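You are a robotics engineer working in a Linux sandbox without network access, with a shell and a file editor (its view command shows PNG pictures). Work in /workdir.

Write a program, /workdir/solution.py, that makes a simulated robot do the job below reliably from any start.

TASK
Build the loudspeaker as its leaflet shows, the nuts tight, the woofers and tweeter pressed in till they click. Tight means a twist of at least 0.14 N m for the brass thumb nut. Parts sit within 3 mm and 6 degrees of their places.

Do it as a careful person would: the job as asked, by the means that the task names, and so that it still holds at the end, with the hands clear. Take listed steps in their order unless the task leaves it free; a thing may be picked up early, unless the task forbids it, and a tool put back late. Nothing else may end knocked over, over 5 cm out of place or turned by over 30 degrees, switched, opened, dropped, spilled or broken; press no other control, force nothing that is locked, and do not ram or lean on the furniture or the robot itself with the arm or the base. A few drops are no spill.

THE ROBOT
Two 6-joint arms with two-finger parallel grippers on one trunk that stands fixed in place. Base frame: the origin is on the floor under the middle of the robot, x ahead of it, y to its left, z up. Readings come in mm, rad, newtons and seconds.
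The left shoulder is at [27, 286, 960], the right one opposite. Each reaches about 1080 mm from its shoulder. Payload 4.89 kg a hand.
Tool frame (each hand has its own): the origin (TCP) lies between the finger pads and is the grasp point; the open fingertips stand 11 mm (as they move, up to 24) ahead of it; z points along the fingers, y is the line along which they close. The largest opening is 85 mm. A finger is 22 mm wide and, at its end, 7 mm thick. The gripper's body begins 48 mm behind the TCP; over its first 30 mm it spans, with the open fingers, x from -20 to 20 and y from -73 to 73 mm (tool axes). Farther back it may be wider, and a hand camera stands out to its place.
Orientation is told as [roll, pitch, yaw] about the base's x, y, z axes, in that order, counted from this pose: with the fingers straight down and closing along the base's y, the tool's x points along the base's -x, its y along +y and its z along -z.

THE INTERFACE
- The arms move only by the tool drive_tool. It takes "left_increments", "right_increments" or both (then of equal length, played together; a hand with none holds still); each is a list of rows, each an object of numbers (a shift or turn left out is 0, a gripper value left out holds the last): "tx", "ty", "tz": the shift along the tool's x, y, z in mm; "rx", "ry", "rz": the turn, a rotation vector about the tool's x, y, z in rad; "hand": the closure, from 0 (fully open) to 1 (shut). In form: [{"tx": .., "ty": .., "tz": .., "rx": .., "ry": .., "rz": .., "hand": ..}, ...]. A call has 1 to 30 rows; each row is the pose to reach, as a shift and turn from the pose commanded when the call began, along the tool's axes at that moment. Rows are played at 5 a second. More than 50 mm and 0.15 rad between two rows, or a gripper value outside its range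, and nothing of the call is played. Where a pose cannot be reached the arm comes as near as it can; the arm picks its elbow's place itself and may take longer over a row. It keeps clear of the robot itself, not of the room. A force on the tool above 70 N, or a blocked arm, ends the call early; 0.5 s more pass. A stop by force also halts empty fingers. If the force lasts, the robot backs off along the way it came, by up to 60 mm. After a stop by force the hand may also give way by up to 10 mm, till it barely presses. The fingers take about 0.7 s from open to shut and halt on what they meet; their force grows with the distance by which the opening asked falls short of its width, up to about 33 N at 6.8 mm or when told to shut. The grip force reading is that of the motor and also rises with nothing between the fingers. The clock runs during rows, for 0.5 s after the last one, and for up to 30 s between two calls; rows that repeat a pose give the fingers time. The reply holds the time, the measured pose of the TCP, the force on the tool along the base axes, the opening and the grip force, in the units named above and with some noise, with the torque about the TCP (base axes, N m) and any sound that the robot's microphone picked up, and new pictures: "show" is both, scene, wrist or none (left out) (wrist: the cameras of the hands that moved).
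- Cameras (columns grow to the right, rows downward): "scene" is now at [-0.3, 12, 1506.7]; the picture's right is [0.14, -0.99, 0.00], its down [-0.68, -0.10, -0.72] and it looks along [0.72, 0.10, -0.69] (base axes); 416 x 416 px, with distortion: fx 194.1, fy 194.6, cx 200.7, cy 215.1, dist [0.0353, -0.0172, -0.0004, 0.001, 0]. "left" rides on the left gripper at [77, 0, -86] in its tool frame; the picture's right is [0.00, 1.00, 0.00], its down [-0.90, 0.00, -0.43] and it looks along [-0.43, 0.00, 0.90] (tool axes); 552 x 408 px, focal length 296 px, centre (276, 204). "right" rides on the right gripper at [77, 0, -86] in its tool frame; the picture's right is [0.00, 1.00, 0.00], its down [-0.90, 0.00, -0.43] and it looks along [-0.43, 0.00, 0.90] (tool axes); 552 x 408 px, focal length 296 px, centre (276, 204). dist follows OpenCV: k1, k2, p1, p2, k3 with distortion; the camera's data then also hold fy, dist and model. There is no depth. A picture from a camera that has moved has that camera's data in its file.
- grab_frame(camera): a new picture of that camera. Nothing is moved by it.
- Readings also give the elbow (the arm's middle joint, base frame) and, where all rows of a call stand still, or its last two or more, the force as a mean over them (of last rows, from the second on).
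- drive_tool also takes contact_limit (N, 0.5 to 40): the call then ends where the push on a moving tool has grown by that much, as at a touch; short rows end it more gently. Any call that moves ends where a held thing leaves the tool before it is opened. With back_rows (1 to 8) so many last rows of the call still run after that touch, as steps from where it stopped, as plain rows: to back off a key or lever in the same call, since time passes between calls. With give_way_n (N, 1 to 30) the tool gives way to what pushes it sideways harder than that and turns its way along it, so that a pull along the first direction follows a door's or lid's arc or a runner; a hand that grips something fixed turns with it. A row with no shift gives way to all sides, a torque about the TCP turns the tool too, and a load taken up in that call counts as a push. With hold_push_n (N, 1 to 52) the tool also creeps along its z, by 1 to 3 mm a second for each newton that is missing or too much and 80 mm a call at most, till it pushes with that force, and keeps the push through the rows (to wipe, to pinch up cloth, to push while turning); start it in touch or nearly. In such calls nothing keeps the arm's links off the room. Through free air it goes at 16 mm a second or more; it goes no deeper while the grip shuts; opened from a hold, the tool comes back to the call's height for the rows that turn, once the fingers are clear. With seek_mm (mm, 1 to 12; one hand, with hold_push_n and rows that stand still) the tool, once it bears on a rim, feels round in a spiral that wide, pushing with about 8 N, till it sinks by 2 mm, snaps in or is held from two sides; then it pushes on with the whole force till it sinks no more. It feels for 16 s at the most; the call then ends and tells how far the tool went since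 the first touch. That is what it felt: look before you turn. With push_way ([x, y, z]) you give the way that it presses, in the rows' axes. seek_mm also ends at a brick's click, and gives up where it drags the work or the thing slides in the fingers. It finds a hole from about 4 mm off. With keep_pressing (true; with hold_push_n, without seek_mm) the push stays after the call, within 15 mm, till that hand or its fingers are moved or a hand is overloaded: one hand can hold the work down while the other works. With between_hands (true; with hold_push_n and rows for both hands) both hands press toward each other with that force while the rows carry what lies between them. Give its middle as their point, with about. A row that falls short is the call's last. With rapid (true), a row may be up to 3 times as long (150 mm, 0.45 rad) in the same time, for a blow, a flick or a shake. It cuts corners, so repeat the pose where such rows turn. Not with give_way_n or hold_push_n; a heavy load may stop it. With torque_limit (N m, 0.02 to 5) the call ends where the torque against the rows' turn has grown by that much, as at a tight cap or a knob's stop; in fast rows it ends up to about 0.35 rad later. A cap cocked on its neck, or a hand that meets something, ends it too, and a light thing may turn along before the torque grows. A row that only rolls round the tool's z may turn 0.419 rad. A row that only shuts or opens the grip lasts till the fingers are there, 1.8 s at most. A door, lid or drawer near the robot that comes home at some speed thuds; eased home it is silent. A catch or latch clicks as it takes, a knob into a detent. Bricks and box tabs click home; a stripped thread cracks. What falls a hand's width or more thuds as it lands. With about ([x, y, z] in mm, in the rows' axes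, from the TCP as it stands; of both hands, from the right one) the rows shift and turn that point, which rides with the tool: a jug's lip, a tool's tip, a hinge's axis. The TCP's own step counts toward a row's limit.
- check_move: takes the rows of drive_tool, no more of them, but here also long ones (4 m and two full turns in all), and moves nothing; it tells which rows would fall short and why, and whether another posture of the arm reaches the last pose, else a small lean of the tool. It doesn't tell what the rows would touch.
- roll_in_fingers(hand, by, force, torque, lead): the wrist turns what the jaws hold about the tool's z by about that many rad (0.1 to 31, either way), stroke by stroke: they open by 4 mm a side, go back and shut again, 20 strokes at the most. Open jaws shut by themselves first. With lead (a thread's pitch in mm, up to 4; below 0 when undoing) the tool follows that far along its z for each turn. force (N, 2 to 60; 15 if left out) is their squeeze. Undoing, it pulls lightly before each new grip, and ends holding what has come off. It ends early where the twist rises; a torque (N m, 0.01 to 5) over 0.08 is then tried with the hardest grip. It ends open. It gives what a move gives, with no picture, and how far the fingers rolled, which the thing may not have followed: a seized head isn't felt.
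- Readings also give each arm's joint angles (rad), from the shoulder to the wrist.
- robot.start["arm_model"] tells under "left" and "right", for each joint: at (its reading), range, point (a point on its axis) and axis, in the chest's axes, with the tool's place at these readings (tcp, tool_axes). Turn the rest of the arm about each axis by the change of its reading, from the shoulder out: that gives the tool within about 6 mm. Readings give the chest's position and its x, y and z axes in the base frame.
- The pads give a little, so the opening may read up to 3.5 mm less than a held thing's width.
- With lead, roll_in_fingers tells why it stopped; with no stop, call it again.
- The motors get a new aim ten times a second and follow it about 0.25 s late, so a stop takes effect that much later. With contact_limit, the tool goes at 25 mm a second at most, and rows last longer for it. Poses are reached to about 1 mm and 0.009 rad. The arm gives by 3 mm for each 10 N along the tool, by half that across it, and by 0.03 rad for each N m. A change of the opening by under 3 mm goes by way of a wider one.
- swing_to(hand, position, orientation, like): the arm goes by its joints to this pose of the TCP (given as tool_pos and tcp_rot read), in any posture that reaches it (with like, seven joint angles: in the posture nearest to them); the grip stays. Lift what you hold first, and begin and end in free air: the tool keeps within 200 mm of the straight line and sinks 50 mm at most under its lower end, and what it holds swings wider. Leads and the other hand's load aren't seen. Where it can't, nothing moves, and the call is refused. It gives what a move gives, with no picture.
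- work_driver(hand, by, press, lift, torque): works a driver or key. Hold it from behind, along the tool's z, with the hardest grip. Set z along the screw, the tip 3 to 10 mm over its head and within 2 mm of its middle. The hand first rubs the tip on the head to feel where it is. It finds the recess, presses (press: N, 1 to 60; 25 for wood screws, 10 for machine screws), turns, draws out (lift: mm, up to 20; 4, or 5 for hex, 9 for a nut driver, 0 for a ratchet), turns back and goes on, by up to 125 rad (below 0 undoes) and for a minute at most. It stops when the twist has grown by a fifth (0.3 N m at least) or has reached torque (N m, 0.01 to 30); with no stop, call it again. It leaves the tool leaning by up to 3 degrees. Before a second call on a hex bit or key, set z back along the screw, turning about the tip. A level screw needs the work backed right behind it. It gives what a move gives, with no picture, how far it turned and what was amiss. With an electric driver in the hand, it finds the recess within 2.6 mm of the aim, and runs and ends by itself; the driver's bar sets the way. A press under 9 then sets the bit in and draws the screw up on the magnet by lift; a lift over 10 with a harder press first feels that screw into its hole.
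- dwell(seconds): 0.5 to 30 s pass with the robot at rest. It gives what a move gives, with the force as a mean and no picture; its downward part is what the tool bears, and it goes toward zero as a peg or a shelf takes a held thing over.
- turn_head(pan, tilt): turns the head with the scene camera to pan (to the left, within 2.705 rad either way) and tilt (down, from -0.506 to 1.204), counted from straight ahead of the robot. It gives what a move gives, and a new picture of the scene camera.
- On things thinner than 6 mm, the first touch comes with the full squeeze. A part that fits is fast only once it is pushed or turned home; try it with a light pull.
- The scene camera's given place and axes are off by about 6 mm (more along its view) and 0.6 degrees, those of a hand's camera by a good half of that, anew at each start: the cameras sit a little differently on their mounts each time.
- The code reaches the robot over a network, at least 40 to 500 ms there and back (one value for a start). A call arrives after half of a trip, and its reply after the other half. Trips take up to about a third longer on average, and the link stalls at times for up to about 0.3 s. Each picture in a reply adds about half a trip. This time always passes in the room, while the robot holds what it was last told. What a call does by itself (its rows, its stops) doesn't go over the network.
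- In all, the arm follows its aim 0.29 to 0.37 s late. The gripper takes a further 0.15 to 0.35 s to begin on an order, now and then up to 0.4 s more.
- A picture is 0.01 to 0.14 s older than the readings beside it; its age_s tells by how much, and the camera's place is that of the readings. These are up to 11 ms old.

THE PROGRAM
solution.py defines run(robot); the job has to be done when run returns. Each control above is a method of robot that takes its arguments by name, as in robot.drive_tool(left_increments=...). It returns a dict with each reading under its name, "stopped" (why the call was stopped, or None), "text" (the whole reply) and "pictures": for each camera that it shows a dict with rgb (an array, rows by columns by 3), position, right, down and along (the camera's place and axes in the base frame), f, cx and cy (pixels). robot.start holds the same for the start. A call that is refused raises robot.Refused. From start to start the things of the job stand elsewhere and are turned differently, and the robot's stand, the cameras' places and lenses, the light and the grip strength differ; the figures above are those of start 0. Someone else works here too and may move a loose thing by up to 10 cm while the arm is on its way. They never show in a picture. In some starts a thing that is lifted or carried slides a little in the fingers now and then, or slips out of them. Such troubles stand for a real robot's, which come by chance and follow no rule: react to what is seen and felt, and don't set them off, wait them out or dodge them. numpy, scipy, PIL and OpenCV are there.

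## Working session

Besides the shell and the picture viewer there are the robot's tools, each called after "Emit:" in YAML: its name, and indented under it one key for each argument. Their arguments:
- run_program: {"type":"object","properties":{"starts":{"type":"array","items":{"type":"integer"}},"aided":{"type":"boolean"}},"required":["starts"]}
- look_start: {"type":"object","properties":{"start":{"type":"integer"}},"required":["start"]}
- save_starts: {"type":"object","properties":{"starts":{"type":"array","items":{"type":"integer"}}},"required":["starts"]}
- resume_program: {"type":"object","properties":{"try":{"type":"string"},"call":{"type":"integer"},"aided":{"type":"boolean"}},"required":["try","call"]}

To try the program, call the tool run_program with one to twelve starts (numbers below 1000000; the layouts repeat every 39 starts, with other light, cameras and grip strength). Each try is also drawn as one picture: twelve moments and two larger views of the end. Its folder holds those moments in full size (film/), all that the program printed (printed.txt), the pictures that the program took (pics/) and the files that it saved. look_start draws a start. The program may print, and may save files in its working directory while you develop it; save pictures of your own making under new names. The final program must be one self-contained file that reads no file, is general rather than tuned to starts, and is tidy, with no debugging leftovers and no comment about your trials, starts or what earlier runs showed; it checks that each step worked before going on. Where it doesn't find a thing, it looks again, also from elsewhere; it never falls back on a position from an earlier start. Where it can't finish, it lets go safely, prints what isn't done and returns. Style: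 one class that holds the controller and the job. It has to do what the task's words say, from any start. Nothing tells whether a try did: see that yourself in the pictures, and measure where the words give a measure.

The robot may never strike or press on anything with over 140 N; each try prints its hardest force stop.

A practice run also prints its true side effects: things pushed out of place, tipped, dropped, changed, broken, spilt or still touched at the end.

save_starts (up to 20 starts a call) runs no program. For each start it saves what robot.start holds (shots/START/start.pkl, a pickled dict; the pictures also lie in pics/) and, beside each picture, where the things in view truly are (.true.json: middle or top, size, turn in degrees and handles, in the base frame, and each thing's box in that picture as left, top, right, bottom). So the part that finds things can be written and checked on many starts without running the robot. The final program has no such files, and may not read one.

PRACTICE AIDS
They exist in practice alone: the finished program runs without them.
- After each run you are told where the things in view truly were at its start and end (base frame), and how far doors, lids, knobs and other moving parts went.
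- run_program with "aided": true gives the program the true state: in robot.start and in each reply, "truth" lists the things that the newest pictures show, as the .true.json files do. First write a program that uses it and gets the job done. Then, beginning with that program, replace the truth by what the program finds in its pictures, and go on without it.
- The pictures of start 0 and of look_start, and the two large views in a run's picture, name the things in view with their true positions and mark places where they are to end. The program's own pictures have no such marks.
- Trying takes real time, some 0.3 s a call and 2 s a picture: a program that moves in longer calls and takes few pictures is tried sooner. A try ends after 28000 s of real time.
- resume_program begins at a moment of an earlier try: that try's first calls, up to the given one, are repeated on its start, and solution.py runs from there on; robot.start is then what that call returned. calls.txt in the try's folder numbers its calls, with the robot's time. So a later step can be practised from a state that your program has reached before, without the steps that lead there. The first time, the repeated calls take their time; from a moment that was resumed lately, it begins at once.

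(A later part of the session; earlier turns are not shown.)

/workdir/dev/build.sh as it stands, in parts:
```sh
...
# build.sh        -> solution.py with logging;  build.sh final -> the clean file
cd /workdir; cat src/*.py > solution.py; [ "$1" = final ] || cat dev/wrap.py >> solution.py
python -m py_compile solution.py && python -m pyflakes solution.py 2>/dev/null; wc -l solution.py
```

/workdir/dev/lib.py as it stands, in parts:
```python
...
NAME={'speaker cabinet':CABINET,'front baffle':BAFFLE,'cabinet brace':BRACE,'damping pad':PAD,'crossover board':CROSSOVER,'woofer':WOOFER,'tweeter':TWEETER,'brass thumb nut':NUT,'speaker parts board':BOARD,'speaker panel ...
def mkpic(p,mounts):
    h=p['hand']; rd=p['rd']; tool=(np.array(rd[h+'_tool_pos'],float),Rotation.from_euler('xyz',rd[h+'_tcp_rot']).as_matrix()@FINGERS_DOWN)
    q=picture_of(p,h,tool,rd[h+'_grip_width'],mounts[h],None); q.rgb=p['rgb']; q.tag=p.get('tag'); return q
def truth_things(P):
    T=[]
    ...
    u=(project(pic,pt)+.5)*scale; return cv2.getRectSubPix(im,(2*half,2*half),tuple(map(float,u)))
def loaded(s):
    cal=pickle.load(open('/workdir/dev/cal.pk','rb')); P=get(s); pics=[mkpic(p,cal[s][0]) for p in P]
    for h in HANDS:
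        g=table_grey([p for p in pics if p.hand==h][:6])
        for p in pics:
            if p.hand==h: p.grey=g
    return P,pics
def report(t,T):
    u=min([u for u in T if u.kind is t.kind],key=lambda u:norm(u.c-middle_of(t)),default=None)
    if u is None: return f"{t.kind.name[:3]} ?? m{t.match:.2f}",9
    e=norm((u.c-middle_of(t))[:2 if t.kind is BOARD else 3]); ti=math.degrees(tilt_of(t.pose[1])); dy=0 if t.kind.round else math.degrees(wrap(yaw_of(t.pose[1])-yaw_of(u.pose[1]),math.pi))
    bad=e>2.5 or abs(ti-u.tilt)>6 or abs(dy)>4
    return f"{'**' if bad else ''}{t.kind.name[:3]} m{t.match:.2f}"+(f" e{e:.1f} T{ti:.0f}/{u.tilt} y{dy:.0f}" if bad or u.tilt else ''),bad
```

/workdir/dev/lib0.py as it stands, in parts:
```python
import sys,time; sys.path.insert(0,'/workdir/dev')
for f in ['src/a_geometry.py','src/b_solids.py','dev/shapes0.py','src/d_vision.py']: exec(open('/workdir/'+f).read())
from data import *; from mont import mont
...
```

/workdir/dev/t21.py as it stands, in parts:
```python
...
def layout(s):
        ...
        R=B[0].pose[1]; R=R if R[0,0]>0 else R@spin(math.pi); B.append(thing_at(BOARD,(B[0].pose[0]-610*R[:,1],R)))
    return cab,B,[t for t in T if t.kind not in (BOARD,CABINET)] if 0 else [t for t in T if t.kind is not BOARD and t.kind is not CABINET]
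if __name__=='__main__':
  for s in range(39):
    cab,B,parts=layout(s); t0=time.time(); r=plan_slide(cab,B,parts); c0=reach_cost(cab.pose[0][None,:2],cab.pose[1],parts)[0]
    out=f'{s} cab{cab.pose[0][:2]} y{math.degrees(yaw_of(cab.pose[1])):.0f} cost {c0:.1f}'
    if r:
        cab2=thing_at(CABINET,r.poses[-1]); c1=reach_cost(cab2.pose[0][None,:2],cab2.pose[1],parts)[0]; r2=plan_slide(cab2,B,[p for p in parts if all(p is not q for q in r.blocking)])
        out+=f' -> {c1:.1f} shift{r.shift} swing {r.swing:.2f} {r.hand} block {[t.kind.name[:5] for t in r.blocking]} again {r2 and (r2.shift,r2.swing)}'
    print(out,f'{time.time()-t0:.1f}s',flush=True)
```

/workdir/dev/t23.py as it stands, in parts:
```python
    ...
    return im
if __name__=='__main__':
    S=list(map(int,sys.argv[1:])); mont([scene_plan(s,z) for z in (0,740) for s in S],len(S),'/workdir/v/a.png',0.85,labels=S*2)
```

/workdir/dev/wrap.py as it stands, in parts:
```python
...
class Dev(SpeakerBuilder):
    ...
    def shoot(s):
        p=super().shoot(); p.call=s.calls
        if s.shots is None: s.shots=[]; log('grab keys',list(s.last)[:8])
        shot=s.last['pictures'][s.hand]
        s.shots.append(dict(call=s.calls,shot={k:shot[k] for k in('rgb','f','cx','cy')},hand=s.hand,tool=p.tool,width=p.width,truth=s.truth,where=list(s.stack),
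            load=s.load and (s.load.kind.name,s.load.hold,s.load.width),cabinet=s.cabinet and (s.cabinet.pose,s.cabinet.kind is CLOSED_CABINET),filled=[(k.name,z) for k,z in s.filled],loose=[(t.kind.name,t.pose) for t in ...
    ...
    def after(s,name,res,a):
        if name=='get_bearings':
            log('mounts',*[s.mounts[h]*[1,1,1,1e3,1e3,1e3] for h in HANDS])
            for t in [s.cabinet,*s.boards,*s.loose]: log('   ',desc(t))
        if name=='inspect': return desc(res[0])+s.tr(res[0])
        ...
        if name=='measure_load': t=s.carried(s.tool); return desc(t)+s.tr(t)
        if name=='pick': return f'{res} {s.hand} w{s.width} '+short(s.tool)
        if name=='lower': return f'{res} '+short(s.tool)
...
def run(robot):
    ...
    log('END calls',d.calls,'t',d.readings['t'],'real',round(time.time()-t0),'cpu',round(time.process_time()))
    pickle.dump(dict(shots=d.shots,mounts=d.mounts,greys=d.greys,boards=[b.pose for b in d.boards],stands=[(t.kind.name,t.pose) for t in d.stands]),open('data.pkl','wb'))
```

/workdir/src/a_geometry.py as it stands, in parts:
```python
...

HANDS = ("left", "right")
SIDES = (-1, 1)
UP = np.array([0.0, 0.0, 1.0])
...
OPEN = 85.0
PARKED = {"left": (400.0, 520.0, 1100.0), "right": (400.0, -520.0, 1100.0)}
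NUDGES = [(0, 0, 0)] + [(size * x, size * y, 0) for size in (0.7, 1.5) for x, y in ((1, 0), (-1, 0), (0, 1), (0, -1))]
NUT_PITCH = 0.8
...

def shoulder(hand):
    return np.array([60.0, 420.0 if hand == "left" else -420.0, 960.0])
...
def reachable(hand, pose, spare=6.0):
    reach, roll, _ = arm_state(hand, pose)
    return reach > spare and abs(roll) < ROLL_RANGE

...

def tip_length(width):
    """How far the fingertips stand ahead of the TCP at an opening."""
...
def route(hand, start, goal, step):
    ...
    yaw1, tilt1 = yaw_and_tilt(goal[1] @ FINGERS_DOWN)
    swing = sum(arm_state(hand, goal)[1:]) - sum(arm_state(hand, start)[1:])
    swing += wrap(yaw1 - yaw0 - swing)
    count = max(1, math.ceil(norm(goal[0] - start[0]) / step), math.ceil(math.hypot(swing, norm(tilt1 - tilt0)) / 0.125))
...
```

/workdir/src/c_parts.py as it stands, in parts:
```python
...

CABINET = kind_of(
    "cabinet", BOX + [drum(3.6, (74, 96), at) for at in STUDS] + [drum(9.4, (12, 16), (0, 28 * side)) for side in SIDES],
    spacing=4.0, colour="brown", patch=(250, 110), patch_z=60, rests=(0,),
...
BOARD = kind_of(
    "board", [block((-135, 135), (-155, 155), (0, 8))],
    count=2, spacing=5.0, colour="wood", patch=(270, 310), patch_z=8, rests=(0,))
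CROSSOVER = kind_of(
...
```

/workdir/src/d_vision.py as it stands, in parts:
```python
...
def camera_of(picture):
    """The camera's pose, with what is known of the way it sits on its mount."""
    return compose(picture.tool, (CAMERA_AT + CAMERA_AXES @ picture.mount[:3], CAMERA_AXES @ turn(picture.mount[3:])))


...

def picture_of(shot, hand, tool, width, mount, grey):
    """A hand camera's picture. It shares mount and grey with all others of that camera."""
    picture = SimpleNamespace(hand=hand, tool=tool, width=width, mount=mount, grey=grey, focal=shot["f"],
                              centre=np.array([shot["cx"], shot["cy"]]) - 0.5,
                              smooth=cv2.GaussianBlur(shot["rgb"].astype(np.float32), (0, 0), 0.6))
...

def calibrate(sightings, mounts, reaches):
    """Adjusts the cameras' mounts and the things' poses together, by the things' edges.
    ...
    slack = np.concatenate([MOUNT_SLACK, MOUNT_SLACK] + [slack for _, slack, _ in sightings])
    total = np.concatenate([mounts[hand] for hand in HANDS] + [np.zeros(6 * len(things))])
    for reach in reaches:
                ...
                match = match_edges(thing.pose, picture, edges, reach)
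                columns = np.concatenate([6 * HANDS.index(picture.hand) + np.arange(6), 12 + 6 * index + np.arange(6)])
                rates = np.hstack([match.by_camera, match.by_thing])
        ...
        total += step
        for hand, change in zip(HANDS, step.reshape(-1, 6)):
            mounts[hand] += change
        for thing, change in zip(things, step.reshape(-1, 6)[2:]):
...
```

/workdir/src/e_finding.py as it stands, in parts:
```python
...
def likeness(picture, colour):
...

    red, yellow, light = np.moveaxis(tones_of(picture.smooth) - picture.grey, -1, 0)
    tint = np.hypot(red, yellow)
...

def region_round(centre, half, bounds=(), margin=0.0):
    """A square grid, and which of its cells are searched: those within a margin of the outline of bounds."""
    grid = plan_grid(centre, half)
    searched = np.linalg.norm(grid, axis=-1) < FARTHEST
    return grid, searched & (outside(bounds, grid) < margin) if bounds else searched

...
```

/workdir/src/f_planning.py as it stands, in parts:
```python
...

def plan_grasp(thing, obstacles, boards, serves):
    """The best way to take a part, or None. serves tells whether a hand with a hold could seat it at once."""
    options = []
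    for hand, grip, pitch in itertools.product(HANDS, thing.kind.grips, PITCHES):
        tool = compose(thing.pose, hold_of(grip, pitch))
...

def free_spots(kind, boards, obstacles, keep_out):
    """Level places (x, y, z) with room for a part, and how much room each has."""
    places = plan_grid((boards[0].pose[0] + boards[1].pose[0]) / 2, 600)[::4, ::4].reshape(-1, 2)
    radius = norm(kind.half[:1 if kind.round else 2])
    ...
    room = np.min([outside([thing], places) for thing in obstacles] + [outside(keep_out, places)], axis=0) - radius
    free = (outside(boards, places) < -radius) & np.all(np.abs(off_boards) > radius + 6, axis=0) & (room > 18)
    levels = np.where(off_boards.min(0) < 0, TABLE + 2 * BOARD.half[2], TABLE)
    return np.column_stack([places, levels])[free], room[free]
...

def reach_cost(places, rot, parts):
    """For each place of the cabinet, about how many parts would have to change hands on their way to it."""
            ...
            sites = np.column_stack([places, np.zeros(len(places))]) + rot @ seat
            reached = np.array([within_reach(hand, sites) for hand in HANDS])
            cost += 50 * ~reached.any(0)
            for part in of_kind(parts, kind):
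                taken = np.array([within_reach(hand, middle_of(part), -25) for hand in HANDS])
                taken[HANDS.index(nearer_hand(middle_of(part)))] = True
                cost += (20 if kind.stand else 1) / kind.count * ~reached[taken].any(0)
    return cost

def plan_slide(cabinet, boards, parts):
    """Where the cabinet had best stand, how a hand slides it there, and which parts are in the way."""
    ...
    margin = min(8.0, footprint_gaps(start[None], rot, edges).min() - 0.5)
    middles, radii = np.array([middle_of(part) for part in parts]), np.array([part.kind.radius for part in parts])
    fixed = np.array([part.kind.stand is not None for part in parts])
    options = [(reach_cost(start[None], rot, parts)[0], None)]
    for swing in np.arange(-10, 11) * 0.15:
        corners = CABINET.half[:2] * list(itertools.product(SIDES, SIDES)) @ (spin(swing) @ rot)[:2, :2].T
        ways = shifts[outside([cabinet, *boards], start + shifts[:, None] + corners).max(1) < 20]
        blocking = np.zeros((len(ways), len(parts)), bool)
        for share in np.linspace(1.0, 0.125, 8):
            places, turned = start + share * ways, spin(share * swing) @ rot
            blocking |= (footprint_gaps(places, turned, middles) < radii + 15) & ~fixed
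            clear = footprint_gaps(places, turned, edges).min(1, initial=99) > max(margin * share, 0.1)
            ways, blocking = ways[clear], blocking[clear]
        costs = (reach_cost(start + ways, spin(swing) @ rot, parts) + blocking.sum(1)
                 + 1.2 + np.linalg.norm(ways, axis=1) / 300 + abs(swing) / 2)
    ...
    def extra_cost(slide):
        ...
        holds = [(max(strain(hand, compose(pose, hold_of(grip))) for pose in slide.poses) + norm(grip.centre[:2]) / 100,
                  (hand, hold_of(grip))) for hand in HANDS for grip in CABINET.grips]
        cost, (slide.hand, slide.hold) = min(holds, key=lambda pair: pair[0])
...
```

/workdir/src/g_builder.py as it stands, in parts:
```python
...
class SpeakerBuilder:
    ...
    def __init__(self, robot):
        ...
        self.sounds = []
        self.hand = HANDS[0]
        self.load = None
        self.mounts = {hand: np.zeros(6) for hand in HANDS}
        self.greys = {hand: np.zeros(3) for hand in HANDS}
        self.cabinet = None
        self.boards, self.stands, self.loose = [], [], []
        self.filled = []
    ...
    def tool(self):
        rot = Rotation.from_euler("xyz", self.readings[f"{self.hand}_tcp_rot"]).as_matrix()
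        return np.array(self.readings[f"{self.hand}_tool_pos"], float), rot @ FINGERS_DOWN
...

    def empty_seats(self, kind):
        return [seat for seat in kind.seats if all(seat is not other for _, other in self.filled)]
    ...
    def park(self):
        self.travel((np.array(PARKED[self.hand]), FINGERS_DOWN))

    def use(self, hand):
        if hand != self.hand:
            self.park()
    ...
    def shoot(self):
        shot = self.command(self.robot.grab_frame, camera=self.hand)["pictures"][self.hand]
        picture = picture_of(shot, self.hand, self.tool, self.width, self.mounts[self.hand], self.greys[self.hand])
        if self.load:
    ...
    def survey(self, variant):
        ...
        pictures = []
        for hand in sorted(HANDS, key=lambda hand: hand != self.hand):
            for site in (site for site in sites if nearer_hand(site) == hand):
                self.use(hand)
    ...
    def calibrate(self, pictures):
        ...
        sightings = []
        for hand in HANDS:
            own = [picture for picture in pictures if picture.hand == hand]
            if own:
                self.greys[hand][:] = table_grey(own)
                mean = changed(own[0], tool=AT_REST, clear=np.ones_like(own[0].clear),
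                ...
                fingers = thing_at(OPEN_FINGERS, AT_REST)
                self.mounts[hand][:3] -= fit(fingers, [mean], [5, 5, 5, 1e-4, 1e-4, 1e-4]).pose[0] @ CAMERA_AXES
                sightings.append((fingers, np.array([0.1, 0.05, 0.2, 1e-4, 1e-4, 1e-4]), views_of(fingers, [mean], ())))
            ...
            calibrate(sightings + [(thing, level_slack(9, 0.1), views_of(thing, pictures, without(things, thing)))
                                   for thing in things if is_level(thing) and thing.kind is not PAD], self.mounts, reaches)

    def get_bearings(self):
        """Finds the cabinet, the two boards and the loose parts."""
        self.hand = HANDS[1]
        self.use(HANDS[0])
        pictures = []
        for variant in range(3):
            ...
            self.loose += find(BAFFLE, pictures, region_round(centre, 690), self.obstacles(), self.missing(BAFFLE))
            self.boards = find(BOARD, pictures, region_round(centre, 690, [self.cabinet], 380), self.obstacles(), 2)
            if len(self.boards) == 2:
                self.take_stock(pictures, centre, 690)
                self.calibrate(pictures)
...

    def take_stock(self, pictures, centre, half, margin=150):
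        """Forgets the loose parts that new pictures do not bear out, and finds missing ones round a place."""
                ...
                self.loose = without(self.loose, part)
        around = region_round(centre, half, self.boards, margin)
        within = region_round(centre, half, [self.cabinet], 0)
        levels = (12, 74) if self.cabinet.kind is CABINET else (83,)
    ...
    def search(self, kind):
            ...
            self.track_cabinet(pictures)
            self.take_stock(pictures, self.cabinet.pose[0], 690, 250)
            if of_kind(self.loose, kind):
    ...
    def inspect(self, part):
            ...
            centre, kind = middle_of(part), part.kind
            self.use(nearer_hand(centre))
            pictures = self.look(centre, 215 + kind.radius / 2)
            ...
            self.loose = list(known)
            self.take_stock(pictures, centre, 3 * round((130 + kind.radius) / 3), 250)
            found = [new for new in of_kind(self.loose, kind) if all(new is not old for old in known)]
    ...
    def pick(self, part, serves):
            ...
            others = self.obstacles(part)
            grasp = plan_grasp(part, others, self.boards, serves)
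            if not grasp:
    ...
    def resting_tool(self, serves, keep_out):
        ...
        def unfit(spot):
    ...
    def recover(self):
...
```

View /workdir/v/a.png

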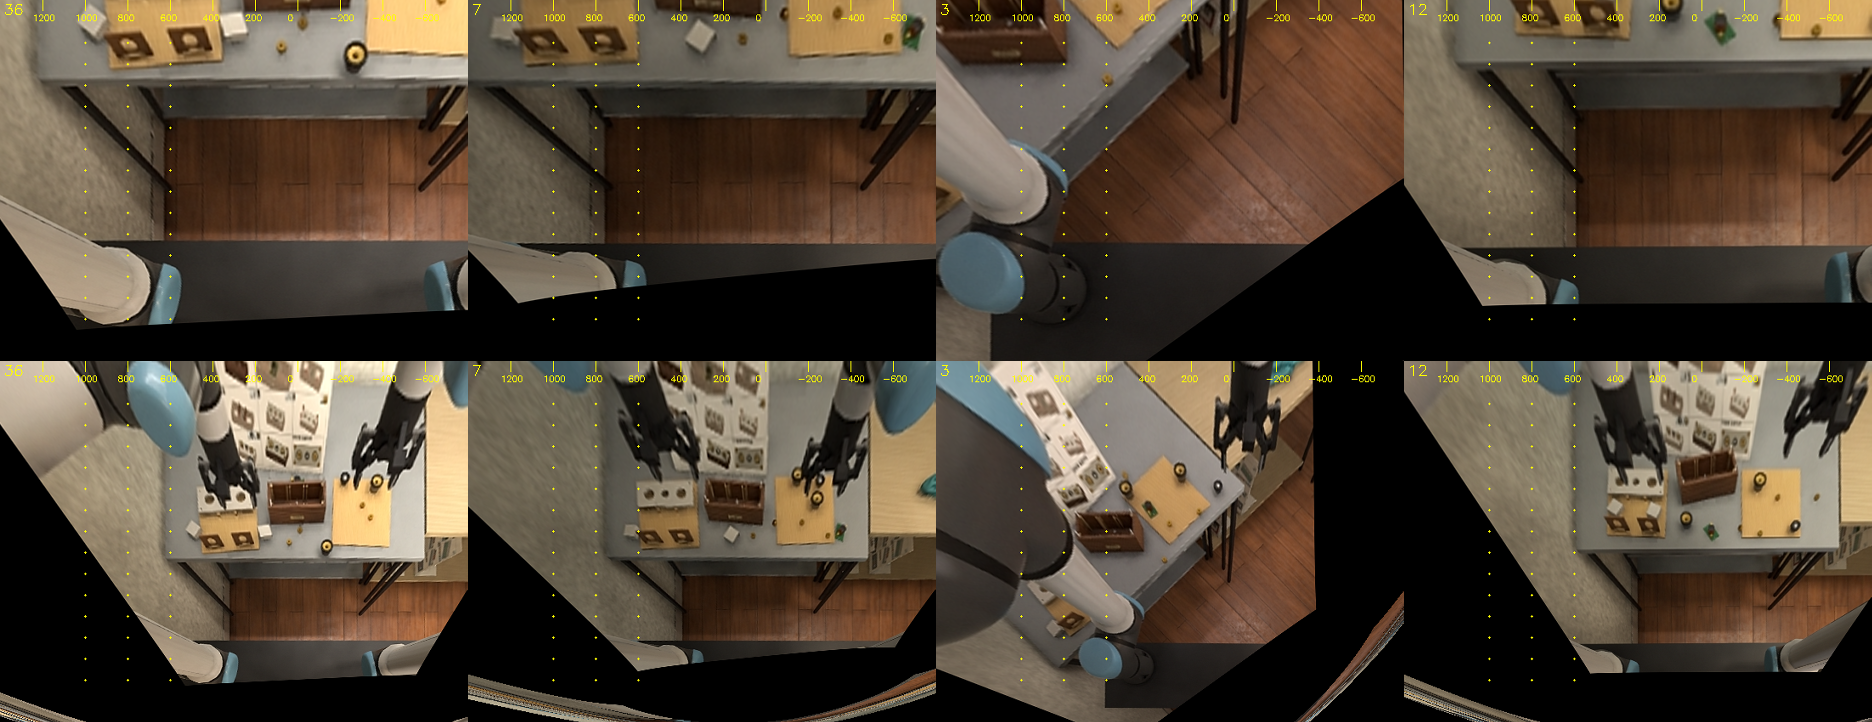

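```bash
cd /workdir/dev; cat > t24.py <<'E'
from lib import *
def mosaic(pics,z,x0=450,x1=1450,y0=-750,y1=900,res=2):
    X,Y=np.meshgrid(np.arange(x1,x0,-res),np.arange(y1,y0,-res),indexing='ij'); P=np.stack([X,Y,0*X+z],-1).astype(float)
    best=np.full(X.shape,1e9); im=np.zeros((*X.shape,3),np.float32)
    for p in pics:
        u=np.clip(project(p,P),-9,9999); ok=(sample(p.clear,u)>.99)&in_frame(p,u,1); d=np.where(ok,np.linalg.norm(P-camera_of(p)[0],axis=-1),1e9)
        m=d<best; im[m]=sample(p.smooth,u)[m]; best=np.minimum(best,d)
    im=np.ascontiguousarray(im[...,::-1].astype(np.uint8))
    for y in range(y0+50,y1,100):
        cv2.putText(im,str(y),((y1-y)//res-12,24),0,.33,(0,255,255))
        for x in range(x0+50,x1,100): cv2.circle(im,((y1-y)//res,(x1-x)//res),1,(0,255,255),-1)
    for x in range(x0+50,x1,100): cv2.putText(im,str(x),(0,(x1-x)//res),0,.33,(0,255,255))
    return im
if __name__=='__main__':
    mont([mosaic([p for p in loaded(s)[1] if p.tag=='survey'],740) for s in (39,40,45,69)],2,'/workdir/v/a.png',labels=[39,40,45,69])
E
OMP_NUM_THREADS=1 python t24.py
```

```text
(no output)
```

View /workdir/v/a.png

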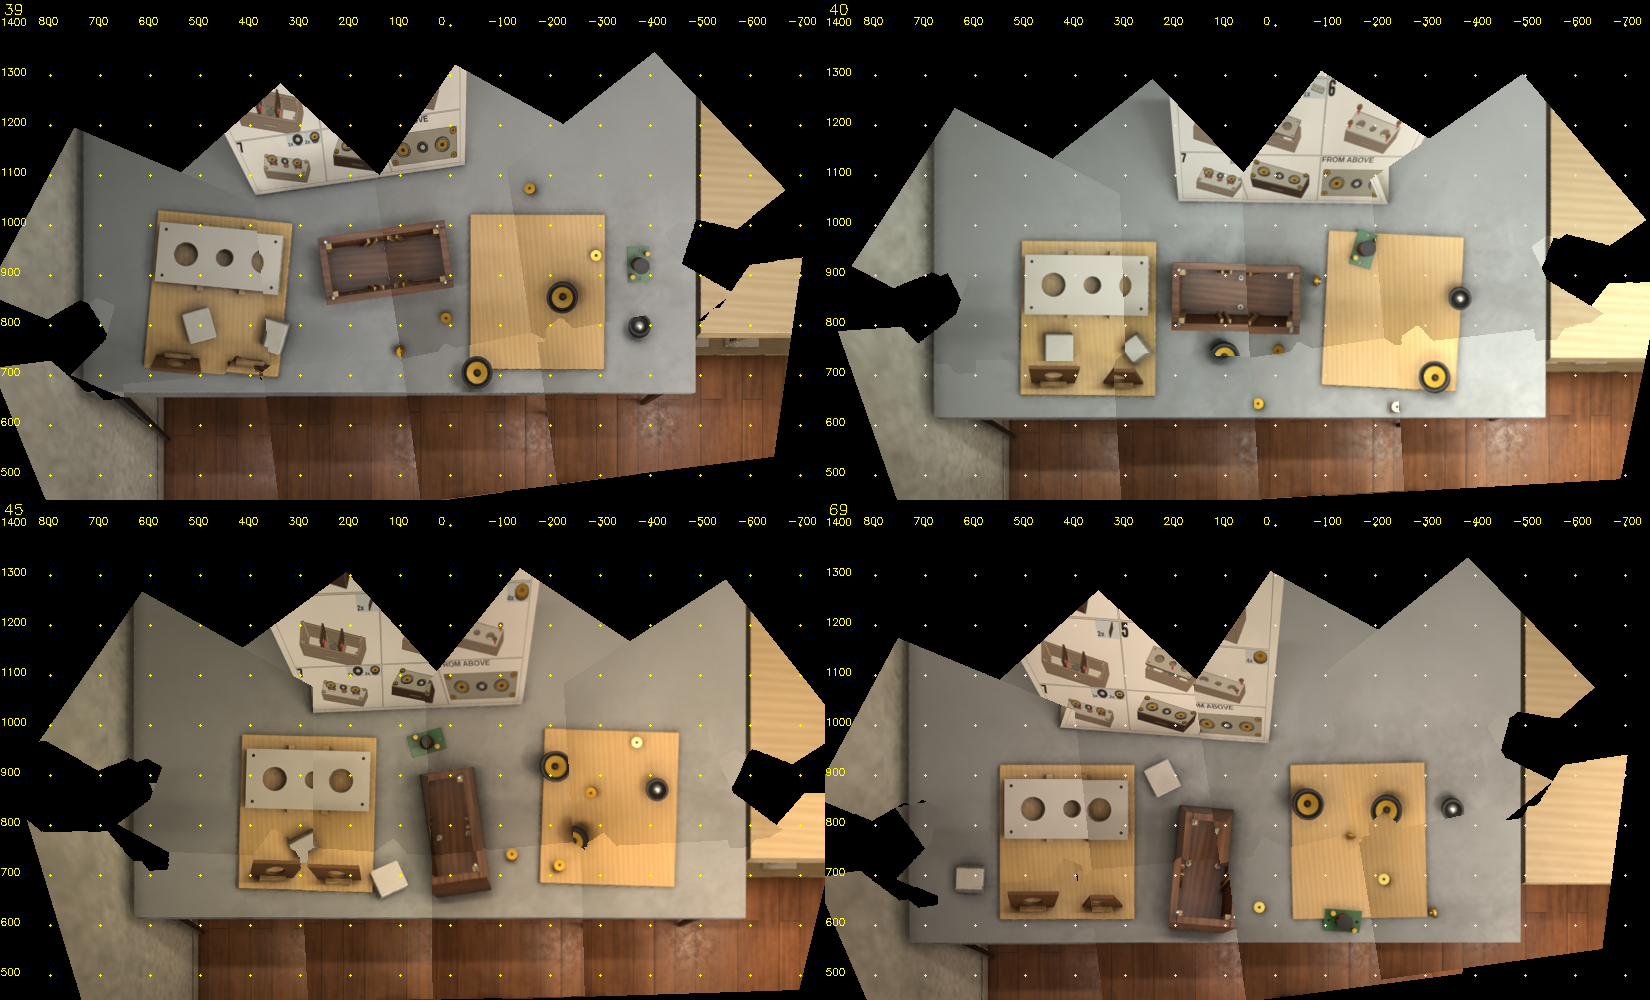

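```bash
cd /workdir; python - <<'E'
def sub(p,*pairs):
    s=open(p).read()
    for a,b in zip(pairs[::2],pairs[1::2]):
        assert a in s,(p,a)
        s=s.replace(a,b)
    open(p,'w').write(s)
open('dev/ed.py','w').write('''def sub(p,*pairs):
    p='/workdir/'+p; s=open(p).read()
    for a,b in zip(pairs[::2],pairs[1::2]):
        assert a in s,(p,a)
        s=s.replace(a,b)
    open(p,'w').write(s)
def between(p,a,b,new):
    p='/workdir/'+p; s=open(p).read(); i=s.index(a); j=s.index(b,i+1) if b else len(s)
    open(p,'w').write(s[:i]+new+s[j:])
''')
import sys; sys.path.insert(0,'dev'); from ed import *
sub('src/a_geometry.py','HANDS = ("left", "right")\n','',
'PARKED = {"left": (400.0, 520.0, 1100.0), "right": (400.0, -520.0, 1100.0)}\n','WORK_DEPTH = 370.0  # from the table\'s front edge; the leaflet stands behind\n')
between('src/a_geometry.py','def shoulder(hand):','def tip_length','''def hand_of(name, side, wall):
    """One arm with its camera. wall is a pose whose y points to the wall that its links must stay short of."""
    return SimpleNamespace(name=name, side=side, shoulder=np.array([60.0, 420.0 * side, 960.0]), wall=wall,
                           mount=np.zeros(6), grey=np.zeros(3))


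def arm_state(hand, pose):
    """For a tool pose: the reach to spare, the room to the wall, the wrist's roll and the arm's azimuth."""
    x_axis, z_axis = pose[1][:, 0], pose[1][:, 2]
    wrist = pose[0] - 242.0 * z_axis - hand.shoulder
    radius = max(math.hypot(wrist[0], wrist[1]), 135.0)
    azimuth = math.atan2(wrist[1], wrist[0]) + hand.side * math.asin(134.0 / radius)
    across = np.array([-math.sin(azimuth), math.cos(azimuth), 0.0])
    ahead = unit([-z_axis[2] * across[1], z_axis[2] * across[0], z_axis[0] * across[1] - z_axis[1] * across[0]])
    forearm = wrist - 100.0 * ahead + hand.side * 134.0 * across
    links = to_local(hand.wall, [hand.shoulder + forearm, pose[0] - 100.0 * z_axis + 20.0 * x_axis])[:, 1]
    return SimpleNamespace(spare=min(ARM_SPAN - norm(forearm), norm(forearm) - 220.0, radius - 250.0),
                           room=min(-links - (46.0, 70.0)), azimuth=azimuth,
                           roll=math.atan2(-pose[1][:, 1] @ ahead, -x_axis @ ahead))


def reachable(hand, pose, spare=6.0):
    arm = arm_state(hand, pose)
    return arm.spare > spare and arm.room > 0 and abs(arm.roll) < ROLL_RANGE


def pulled_in(hand, pose):
    """The pose, shifted toward the shoulder as far as the arm needs."""
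    inward = unit((hand.shoulder - pose[0]) * [1, 1, 0])
    for _ in range(60):
        if arm_state(hand, pose).spare > 6:
            break
        pose = shifted(pose, 3 * inward)
    return pose


def within_reach(hand, points, spare=0.0):
    """Whether a hand comes down straight on these places."""
    return np.linalg.norm((points - hand.shoulder)[..., :2], axis=-1) < EASY_REACH - spare


def nearer_hand(hands, point):
    return min(hands, key=lambda hand: norm((point - hand.shoulder)[:2]))


def heading_to(hand, point):
    way = point - hand.shoulder
    return math.atan2(way[1], way[0])


''')
sub('src/a_geometry.py','''    swing = sum(arm_state(hand, goal)[1:]) - sum(arm_state(hand, start)[1:])
''','''    before, after = arm_state(hand, start), arm_state(hand, goal)
    swing = after.roll + after.azimuth - before.roll - before.azimuth
''')
sub('src/c_parts.py','''CABINET = kind_of(
    "cabinet", BOX + [drum(3.6, (74''','''TABLE_TOP = kind_of(
    "table", [block((0, 0), (-611, 611), (0, 0))] + [block((0, 500), (611 * side,) * 2, (0, 0)) for side in SIDES],
    spacing=8.0)
CABINET = kind_of(
    "cabinet", BOX + [drum(3.6, (74''',
'block((-135, 135), (-155, 155), (0, 8))','block((-155, 155), (-135, 135), (0, 8))','patch=(270, 310)','patch=(310, 270)')
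sub('src/d_vision.py','''    """The camera's pose, with what is known of the way it sits on its mount."""
    return compose(picture.tool, (CAMERA_AT + CAMERA_AXES @ picture.mount[:3], CAMERA_AXES @ turn(picture.mount[3:])))''',
'''    """The camera's pose, with what is known of the way it sits on its mount."""
    mount = picture.hand.mount
    return compose(picture.tool, (CAMERA_AT + CAMERA_AXES @ mount[:3], CAMERA_AXES @ turn(mount[3:])))''',
'''def picture_of(shot, hand, tool, width, mount, grey):
    """A hand camera's picture. It shares mount and grey with all others of that camera."""
    picture = SimpleNamespace(hand=hand, tool=tool, width=width, mount=mount, grey=grey, focal=shot["f"],
                              centre=np.array([shot["cx"], shot["cy"]]) - 0.5,''','''def picture_of(shot, hand, tool, width):
    """A hand camera's picture. Its mask, clear, leaves out the fingers."""
    picture = SimpleNamespace(hand=hand, tool=tool, focal=shot["f"], centre=np.array([shot["cx"], shot["cy"]]) - 0.5,''',
'def calibrate(sightings, mounts, reaches):','def calibrate(sightings, hands, reaches):',
'[mounts[hand] for hand in HANDS]','[hand.mount for hand in hands]',
'6 * HANDS.index(picture.hand) + np.arange(6)','6 * (picture.hand is hands[1]) + np.arange(6)',
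'''        for hand, change in zip(HANDS, step.reshape(-1, 6)):
            mounts[hand] += change''','''        for hand, change in zip(hands, step.reshape(-1, 6)):
            hand.mount += change''')
sub('src/e_finding.py','- picture.grey,','- picture.hand.grey,',
'''def region_round(centre, half, bounds=(), margin=0.0):
    """A square grid, and which of its cells are searched: those within a margin of the outline of bounds."""
    grid = plan_grid(centre, half)
    searched = np.linalg.norm(grid, axis=-1) < FARTHEST
    return grid, searched & (outside(bounds, grid) < margin) if bounds else searched''',
'''def region_round(centre, half, bound=None, margin=0.0):
    """A square grid, and which of its cells are searched: those within a margin of the outline of bound."""
    grid = plan_grid(centre, half)
    searched = np.linalg.norm(grid, axis=-1) < FARTHEST
    return grid, searched & (outside([bound], grid) < margin) if bound else searched''')
open('src/e_finding.py','a').write('''

def find_table(boards, pictures, others):
    """The table top, whose front edge runs along before the two boards; None if it is not seen there."""
    right, left = sorted((board.pose[0] for board in boards), key=lambda centre: math.atan2(centre[1], centre[0]))
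    rot = spin(math.atan2(right[0] - left[0], left[1] - right[1]))
    guesses = [thing_at(TABLE_TOP, ((left + right) / 2 + rot @ (-205, aside, 0), rot)) for aside in (-35, 0, 35)]
    table = max((fit(guess, pictures, [12, 14, 0.01, 1e-4, 1e-4, 0.03], others, rot, (8, 5, 3, 2)) for guess in guesses),
                key=lambda table: table.score)
    return table if table.match > LEAST_MATCH else None
''')
sub('src/f_planning.py','''    reach, roll, _ = arm_state(hand, pose)
    return 0.1 * roll ** 2 + max(0.0, 25.0 - reach) / 50 if reachable(hand, pose) else math.inf''',
'''    arm = arm_state(hand, pose)
    return 0.1 * arm.roll ** 2 + max(0.0, 25.0 - arm.spare) / 50 if reachable(hand, pose) else math.inf''',
'def plan_grasp(thing,','def plan_grasp(hands, thing,','itertools.product(HANDS,','itertools.product(hands,',
'def free_spots(kind, boards,','def free_spots(kind, table, boards,',
'plan_grid((boards[0].pose[0] + boards[1].pose[0]) / 2, 600)','plan_grid(middle_of(table), 600)',
'''    free = (outside(boards, places) < -radius) & np.all(np.abs(off_boards) > radius + 6, axis=0) & (room > 18)
''','''    free = ((outside([table], places) < -radius - 20) & (depth_on(table, places) < WORK_DEPTH - radius)
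            & np.all(np.abs(off_boards) > radius + 6, axis=0) & (room > 18))
''',
'def free_spots(','''def depth_on(table, places):
    """How far places lie behind the table's front edge."""
    return (places[..., :2] - table.pose[0][:2]) @ table.pose[1][:2, 0]


def free_spots(''',
'def reach_cost(places,','def reach_cost(hands, places,','for hand in HANDS])\n            cost += 50','for hand in hands])\n            cost += 50',
'''                taken = np.array([within_reach(hand, middle_of(part), -25) for hand in HANDS])
                taken[HANDS.index(nearer_hand(middle_of(part)))] = True
''','''                centre = middle_of(part)
                taken = [hand is nearer_hand(hands, centre) or bool(within_reach(hand, centre, -25)) for hand in hands]
''','def plan_slide(cabinet, boards, parts):','def plan_slide(hands, cabinet, table, boards, parts):',
'reach_cost(start[None]','reach_cost(hands, start[None]','reach_cost(start + ways','reach_cost(hands, start + ways',
'''        ways = shifts[outside([cabinet, *boards], start + shifts[:, None] + corners).max(1) < 20]
''','''        depths = depth_on(table, start + shifts[:, None] + corners)
        ways = shifts[(depths.min(1) > 2) & (depths.max(1) < deepest)]
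''','''    options = [(reach_cost''','''    deepest = max(WORK_DEPTH, depth_on(table, points_of(cabinet)).max())
    options = [(reach_cost''',
'for hand in HANDS for grip in CABINET.grips','for hand in hands for grip in CABINET.grips',
'''    middles, radii = np.array([middle_of(part) for part in parts]), np.array([part.kind.radius for part in parts])
''','''    middles = np.array([middle_of(part) for part in parts])
    berths = np.array([part.kind.radius + (12 if part.kind.round else 22) for part in parts])
''','< radii + 15)','< berths)')
g='src/g_builder.py'
sub(g,'''        self.hand = HANDS[0]
        self.load = None
        self.mounts = {hand: np.zeros(6) for hand in HANDS}
        self.greys = {hand: np.zeros(3) for hand in HANDS}
        self.cabinet = None
''','''        wall = compose(flat_pose(0, 0, 0, self.facing), flat_pose(0, 560, 0))
        self.hands = [hand_of("left", 1, wall), hand_of("right", -1, wall)]
        self.hand = self.hands[1]
        self.load = None
        self.cabinet = self.table = None
''','{self.hand}','{self.hand.name}','camera=self.hand)["pictures"][self.hand]','camera=self.hand.name)["pictures"][self.hand.name]',
'self.width, self.mounts[self.hand], self.greys[self.hand])','self.width)',
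'''        self.travel((np.array(PARKED[self.hand]), FINGERS_DOWN))''','''        bearing = self.facing - 0.2 if self.hand.side > 0 else -0.1
        self.travel((self.hand.shoulder + spin(bearing) @ (370, 0, 140), FINGERS_DOWN))''',
'if hand != self.hand:','if hand is not self.hand:',
'sorted(HANDS, key=lambda hand: hand != self.hand)','self.hands_in_turn()',
'if nearer_hand(site) == hand','if nearer_hand(self.hands, site) is hand',
'''        for hand in HANDS:
            own = [picture for picture in pictures if picture.hand == hand]''','''        for hand in self.hands:
            own = [picture for picture in pictures if picture.hand is hand]''',
'self.greys[hand][:] =','hand.grey =','self.mounts[hand][:3] -=','hand.mount[:3] -=','self.mounts, reaches','self.hands, reaches',
'''        self.hand = HANDS[1]
        self.use(HANDS[0])
''','''        self.use(self.hands[0])
''','nearer_hand(centre)','nearer_hand(self.hands, centre)','nearer_hand(self.cabinet.pose[0])','nearer_hand(self.hands, self.cabinet.pose[0])',
'plan_grasp(part,','plan_grasp(self.hands, part,','plan_grasp(self.carried','plan_grasp(self.hands, self.carried',
'for hand in HANDS if','for hand in self.hands if','takers or HANDS','takers or self.hands',
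'free_spots(kind, self.boards','free_spots(kind, self.table, self.boards','plan_slide(self.cabinet, self.boards','plan_slide(self.hands, self.cabinet, self.table, self.boards',
'hand=self.hand, by=31','hand=self.hand.name, by=31',
'''    def empty_seats(''','''    def hands_in_turn(self):
        return [self.hand, *without(self.hands, self.hand)]

    def empty_seats(''',
'''            self.boards = find(BOARD, pictures, region_round(centre, 690, [self.cabinet], 380), self.obstacles(), 2)
            if len(self.boards) == 2:
''','''            self.boards = find(BOARD, pictures, region_round(centre, 690, self.cabinet, 380), self.obstacles(), 2)
            self.table = len(self.boards) == 2 and find_table(self.boards, pictures, self.obstacles())
            if self.table:
                for hand in self.hands:
                    hand.wall = compose(self.table.pose, flat_pose(0, TABLE_TOP.half[1], 0))
''','def take_stock(self, pictures, centre, half, margin=150):','def take_stock(self, pictures, centre, half):',
'region_round(centre, half, self.boards, margin)','region_round(centre, half, self.table, -5)','region_round(centre, half, [self.cabinet], 0)','region_round(centre, half, self.cabinet)',
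'690, 250)','690)','/ 3), 250)','/ 3))','place, 270, 250)','place, 270)')
sub('dev/wrap.py',"*[s.mounts[h]*[1,1,1,1e3,1e3,1e3] for h in HANDS]","*[h.mount*[1,1,1,1e3,1e3,1e3] for h in s.hands]","[s.cabinet,*s.boards","[s.table,s.cabinet,*s.boards",
"s.hand+","s.hand.name+","['pictures'][s.hand]","['pictures'][s.hand.name]","hand=s.hand,","hand=s.hand.name,","{s.hand}","{s.hand.name}","r.hand,","r.hand.name,",
"mounts=d.mounts,greys=d.greys,","hands=d.hands,table=d.table and d.table.pose,","            if s.shots" if 0 else "if s.shots is None: s.shots=[]; log('grab keys',list(s.last)[:8])","if s.shots is None: s.shots=[]")
between('dev/lib.py','def mkpic','def truth_things','''def mkhands(wall=flat_pose(0,2000,0)): return [hand_of('left',1,wall),hand_of('right',-1,wall)]
def mkpic(p,hands):
    h=p['hand']; rd=p['rd']; tool=(np.array(rd[h+'_tool_pos'],float),Rotation.from_euler('xyz',rd[h+'_tcp_rot']).as_matrix()@FINGERS_DOWN)
    q=picture_of(p,hands[h=='right'],tool,rd[h+'_grip_width']); q.rgb=p['rgb']; q.tag=p.get('tag'); return q
''')
between('dev/lib.py','def loaded','def report','''def loaded(s):
    cal=pickle.load(open('/workdir/dev/cal.pk','rb')); P=get(s); hands=mkhands()
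    for h in hands: h.mount=cal[s][0][h.name]
    pics=[mkpic(p,hands) for p in P]
    for h in hands: h.grey=table_grey([p for p in pics if p.hand is h][:6])
    return P,pics
KINDS={k.name:k for k in (*LEAFLET_ORDER,BRACE.stand,BAFFLE.stand)}
def ran(d):
    """pictures of a logged run, by call number"""
    D=pickle.load(open(glob.glob(f'/workdir/runs/{d}*/data.pkl')[-1],'rb')); pics={}
    for s in D['shots']:
        p=picture_of(s['shot'],D['hands'][s['hand']=='right'],s['tool'],s['width']); p.rgb=s['shot']['rgb']; p.truth=s['truth']; p.where=s['where']; p.call=s['call']; p.width=s['width']
        p.cabinet=s['cabinet'] and thing_at(CLOSED_CABINET if s['cabinet'][1] else CABINET,s['cabinet'][0])
        p.fitted=[seated(KINDS[k],p.cabinet,z) for k,z in s['filled']]; p.loose=[thing_at(KINDS[k],q) for k,q in s['loose']]
        p.held=s['load'] and thing_at(KINDS[s['load'][0]],compose(s['tool'],inverse(s['load'][1])))
        if p.held: blank_out(p.clear,p,points_of(p.held))
        pics[s['call']]=p
    D['boards']=[thing_at(BOARD,b) for b in D['boards']]; D['stands']=[thing_at(KINDS[k],q) for k,q in D['stands']]; D['table']=D['table'] and thing_at(TABLE_TOP,D['table'])
    return SimpleNamespace(**D),pics
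''')
E
grep -n "HANDS\|shoulder(" src/*.py; cd dev; cat > t25.py <<'E'
from lib import *
for s in S:
    P,pics=loaded(s); sv=[p for p in pics if p.tag=='survey']; pan=P[0]['pan']; t0=time.time()
    cab=find(CABINET,sv,region_round(spin(pan)@[830,0,0],480),[],1)[0]; baf=find(BAFFLE,sv,region_round(cab.pose[0],690),[cab],1)
    B=find(BOARD,sv,region_round(cab.pose[0],690,cab,380),[cab]+baf,2); t1=time.time()
    t=len(B)==2 and find_table(B,sv,[cab]+baf)
    print(s,[round(b.match,2) for b in B],t and (t.pose[0],round(math.degrees(yaw_of(t.pose[1])),2),round(t.match,2)),round(t1-t0,1),round(time.time()-t1,1),flush=True)
E
OMP_NUM_THREADS=1 python t25.py
```

```text
39 [np.float64(0.65), np.float64(0.54)] (array([666.12, 121.  , 740.  ]), -0.04, np.float64(0.78)) 5.3 0.3
40 [np.float64(0.61), np.float64(0.6)] (array([616.12,  70.85, 740.  ]), -0.03, np.float64(0.83)) 5.2 0.3
42 [np.float64(0.65), np.float64(0.56)] (array([491.41, 379.95, 740.  ]), 44.97, np.float64(0.78)) 5.4 0.3
43 [np.float64(0.64), np.float64(0.59)] (array([616.2 ,  71.07, 740.  ]), -0.02, np.float64(0.86)) 5.4 0.4
45 [np.float64(0.65), np.float64(0.64)] (array([615.9 ,  20.66, 740.  ]), -0.07, np.float64(0.78)) 5.6 0.4
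49 [np.float64(0.62), np.float64(0.61)] (array([666.12,  20.49, 740.  ]), -0.05, np.float64(0.79)) 5.9 0.3
55 [np.float64(0.64), np.float64(0.6)] (array([566.5 , -28.98, 740.  ]), -0.05, np.float64(0.8)) 6.0 0.5
65 [np.float64(0.62), np.float64(0.58)] (array([566.53, 121.19, 740.  ]), 0.03, np.float64(0.9)) 6.7 0.3
69 [np.float64(0.63), np.float64(0.57)] (array([565.94, 120.88, 740.  ]), -0.0, np.float64(0.83)) 7.0 0.3
72 [np.float64(0.66), np.float64(0.65)] (array([566.39,  70.93, 740.  ]), 0.02, np.float64(0.84)) 6.0 0.4
73 [np.float64(0.63), np.float64(0.61)] (array([615.99,  70.71, 740.  ]), -0.09, np.float64(0.68)) 5.6 0.4
77 [np.float64(0.58), np.float64(0.56)] (array([566.29, 120.99, 740.  ]), -0.01, np.float64(0.85)) 5.9 0.6
```

```bash
cd /workdir; dev/build.sh; cd dev; python - <<'E'
from ed import *
sub('dev/t21.py',"return cab,B,[t for t in T if t.kind not in (BOARD,CABINET)] if 0 else","m=(B[0].pose[0]+B[1].pose[0])/2; table=thing_at(TABLE_TOP,flat_pose(491,380,740,.785) if s==3 else flat_pose(566+50*round((m[0]-205-566)/50),21+50*round((m[1]-21)/50),740))\n    return cab,table,B,",
"cab,B,parts=layout(s); t0=time.time(); r=plan_slide(cab,B,parts); c0=reach_cost(","cab,table,B,parts=layout(s); H=mkhands(compose(table.pose,flat_pose(0,611,0))); t0=time.time(); r=plan_slide(H,cab,table,B,parts); c0=reach_cost(H,",
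"c1=reach_cost(","c1=reach_cost(H,","plan_slide(cab2,B","plan_slide(H,cab2,table,B","{r.hand}","{r.hand.name}")
E
OMP_NUM_THREADS=1 python t21.py | awk '{$2="";$3="";print}' | cut -c1-130
```

```text
1615 solution.py
0   y-82 cost 568.0 -> 1.5 shift[-165. -15.] swing 1.20 left block ['thumb'] again None 0.5s
1   y-91 cost 226.0 -> 0.2 shift[-120. -15.] swing 0.00 left block ['woofe', 'thumb'] again None 0.4s
2   y95 cost 226.5 -> 0.0 shift[-150. -30.] swing 0.15 left block ['cross', 'dampi'] again None 0.4s
3   y-88 cost 0.0 0.2s
4   y-88 cost 225.8 -> 1.0 shift[-60. -15.] swing 0.00 left block [] again None 0.5s
5   y-99 cost 414.2 -> 1.5 shift[-45. -15.] swing 0.00 right block [] again None 0.5s
6   y-172 cost 204.0 -> 0.5 shift[-45. -15.] swing 0.75 right block ['thumb'] again None 0.5s
7   y-94 cost 3.5 -> 0.2 shift[-30. -30.] swing 0.45 left block ['dampi'] again None 0.5s
8   y-91 cost 3.0 -> 0.8 shift[-30. -15.] swing 0.30 left block [] again None 0.4s
9   y82 cost 74.2 -> 1.0 shift[-30. 15.] swing 0.15 right block [] again None 0.4s
10   y30 cost 517.0 -> 1.5 shift[-75. 15.] swing 0.90 left block [] again None 0.5s
11   y-173 cost 447.5 -> 0.0 shift[-150. -105.] swing -1.50 left block ['woofe'] again None 0.6s
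12   y102 cost 618.8 -> 0.0 shift[-135. 0.] swing 0.00 right block ['cross', 'woofe'] again None 0.5s
13   y81 cost 3.0 0.2s
14   y-87 cost 32.5 -> 0.0 shift[-75. 0.] swing 0.00 left block ['dampi'] again None 0.5s
15   y-11 cost 274.0 -> 0.0 shift[-90. 45.] swing -0.75 left block ['dampi'] again None 0.4s
16   y-91 cost 1.0 0.2s
17   y-82 cost 54.5 -> 0.5 shift[-120. -45.] swing -1.05 right block [] again None 0.5s
18   y-96 cost 447.5 -> 1.0 shift[-105. -15.] swing 0.30 left block ['dampi', 'tweet'] again None 0.4s
19   y-92 cost 54.5 -> 0.0 shift[-105. -15.] swing 0.60 left block ['dampi', 'tweet'] again None 0.5s
20   y70 cost 53.8 -> 0.5 shift[-60. 15.] swing 0.60 right block [] again None 0.4s
21   y-41 cost 0.0 0.2s
22   y-107 cost 55.5 -> 0.0 shift[-120. -30.] swing 0.30 right block [] again None 0.4s
23   y89 cost 82.2 -> 0.2 shift[-60. 15.] swing 0.00 left block ['thumb'] again None 0.5s
24   y-85 cost 669.8 -> 2.5 shift[-105. 0.] swing -0.45 left block ['cross', 'thumb'] again None 0.5s
25   y40 cost 2.0 -> 0.0 shift[-90. -30.] swing 0.75 right block [] again None 0.5s
26   y-99 cost 54.5 -> 1.5 shift[-45. -15.] swing 0.00 right block [] again None 0.4s
27   y-87 cost 1.8 0.2s
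28   y-5 cost 103.0 -> 0.0 shift[-45. -30.] swing -0.90 left block [] again None 0.5s
29   y-3 cost 214.0 -> 0.0 shift[-45. -15.] swing -1.35 left block [] again None 0.5s
30   y175 cost 2.0 -> 0.0 shift[-15. -30.] swing -0.75 left block [] again None 0.4s
31   y95 cost 1.5 0.2s
32   y-90 cost 0.5 0.2s
33   y-88 cost 2.5 0.2s
34   y-90 cost 155.2 -> 0.0 shift[-120. -15.] swing 0.45 left block ['cross', 'dampi'] again None 0.5s
35   y-89 cost 2.0 0.2s
36   y-89 cost 0.5 0.2s
37   y-90 cost 1.0 0.2s
38   y-91 cost 53.2 -> 0.5 shift[-30. -15.] swing 0.00 right block [] again None 0.5s
```

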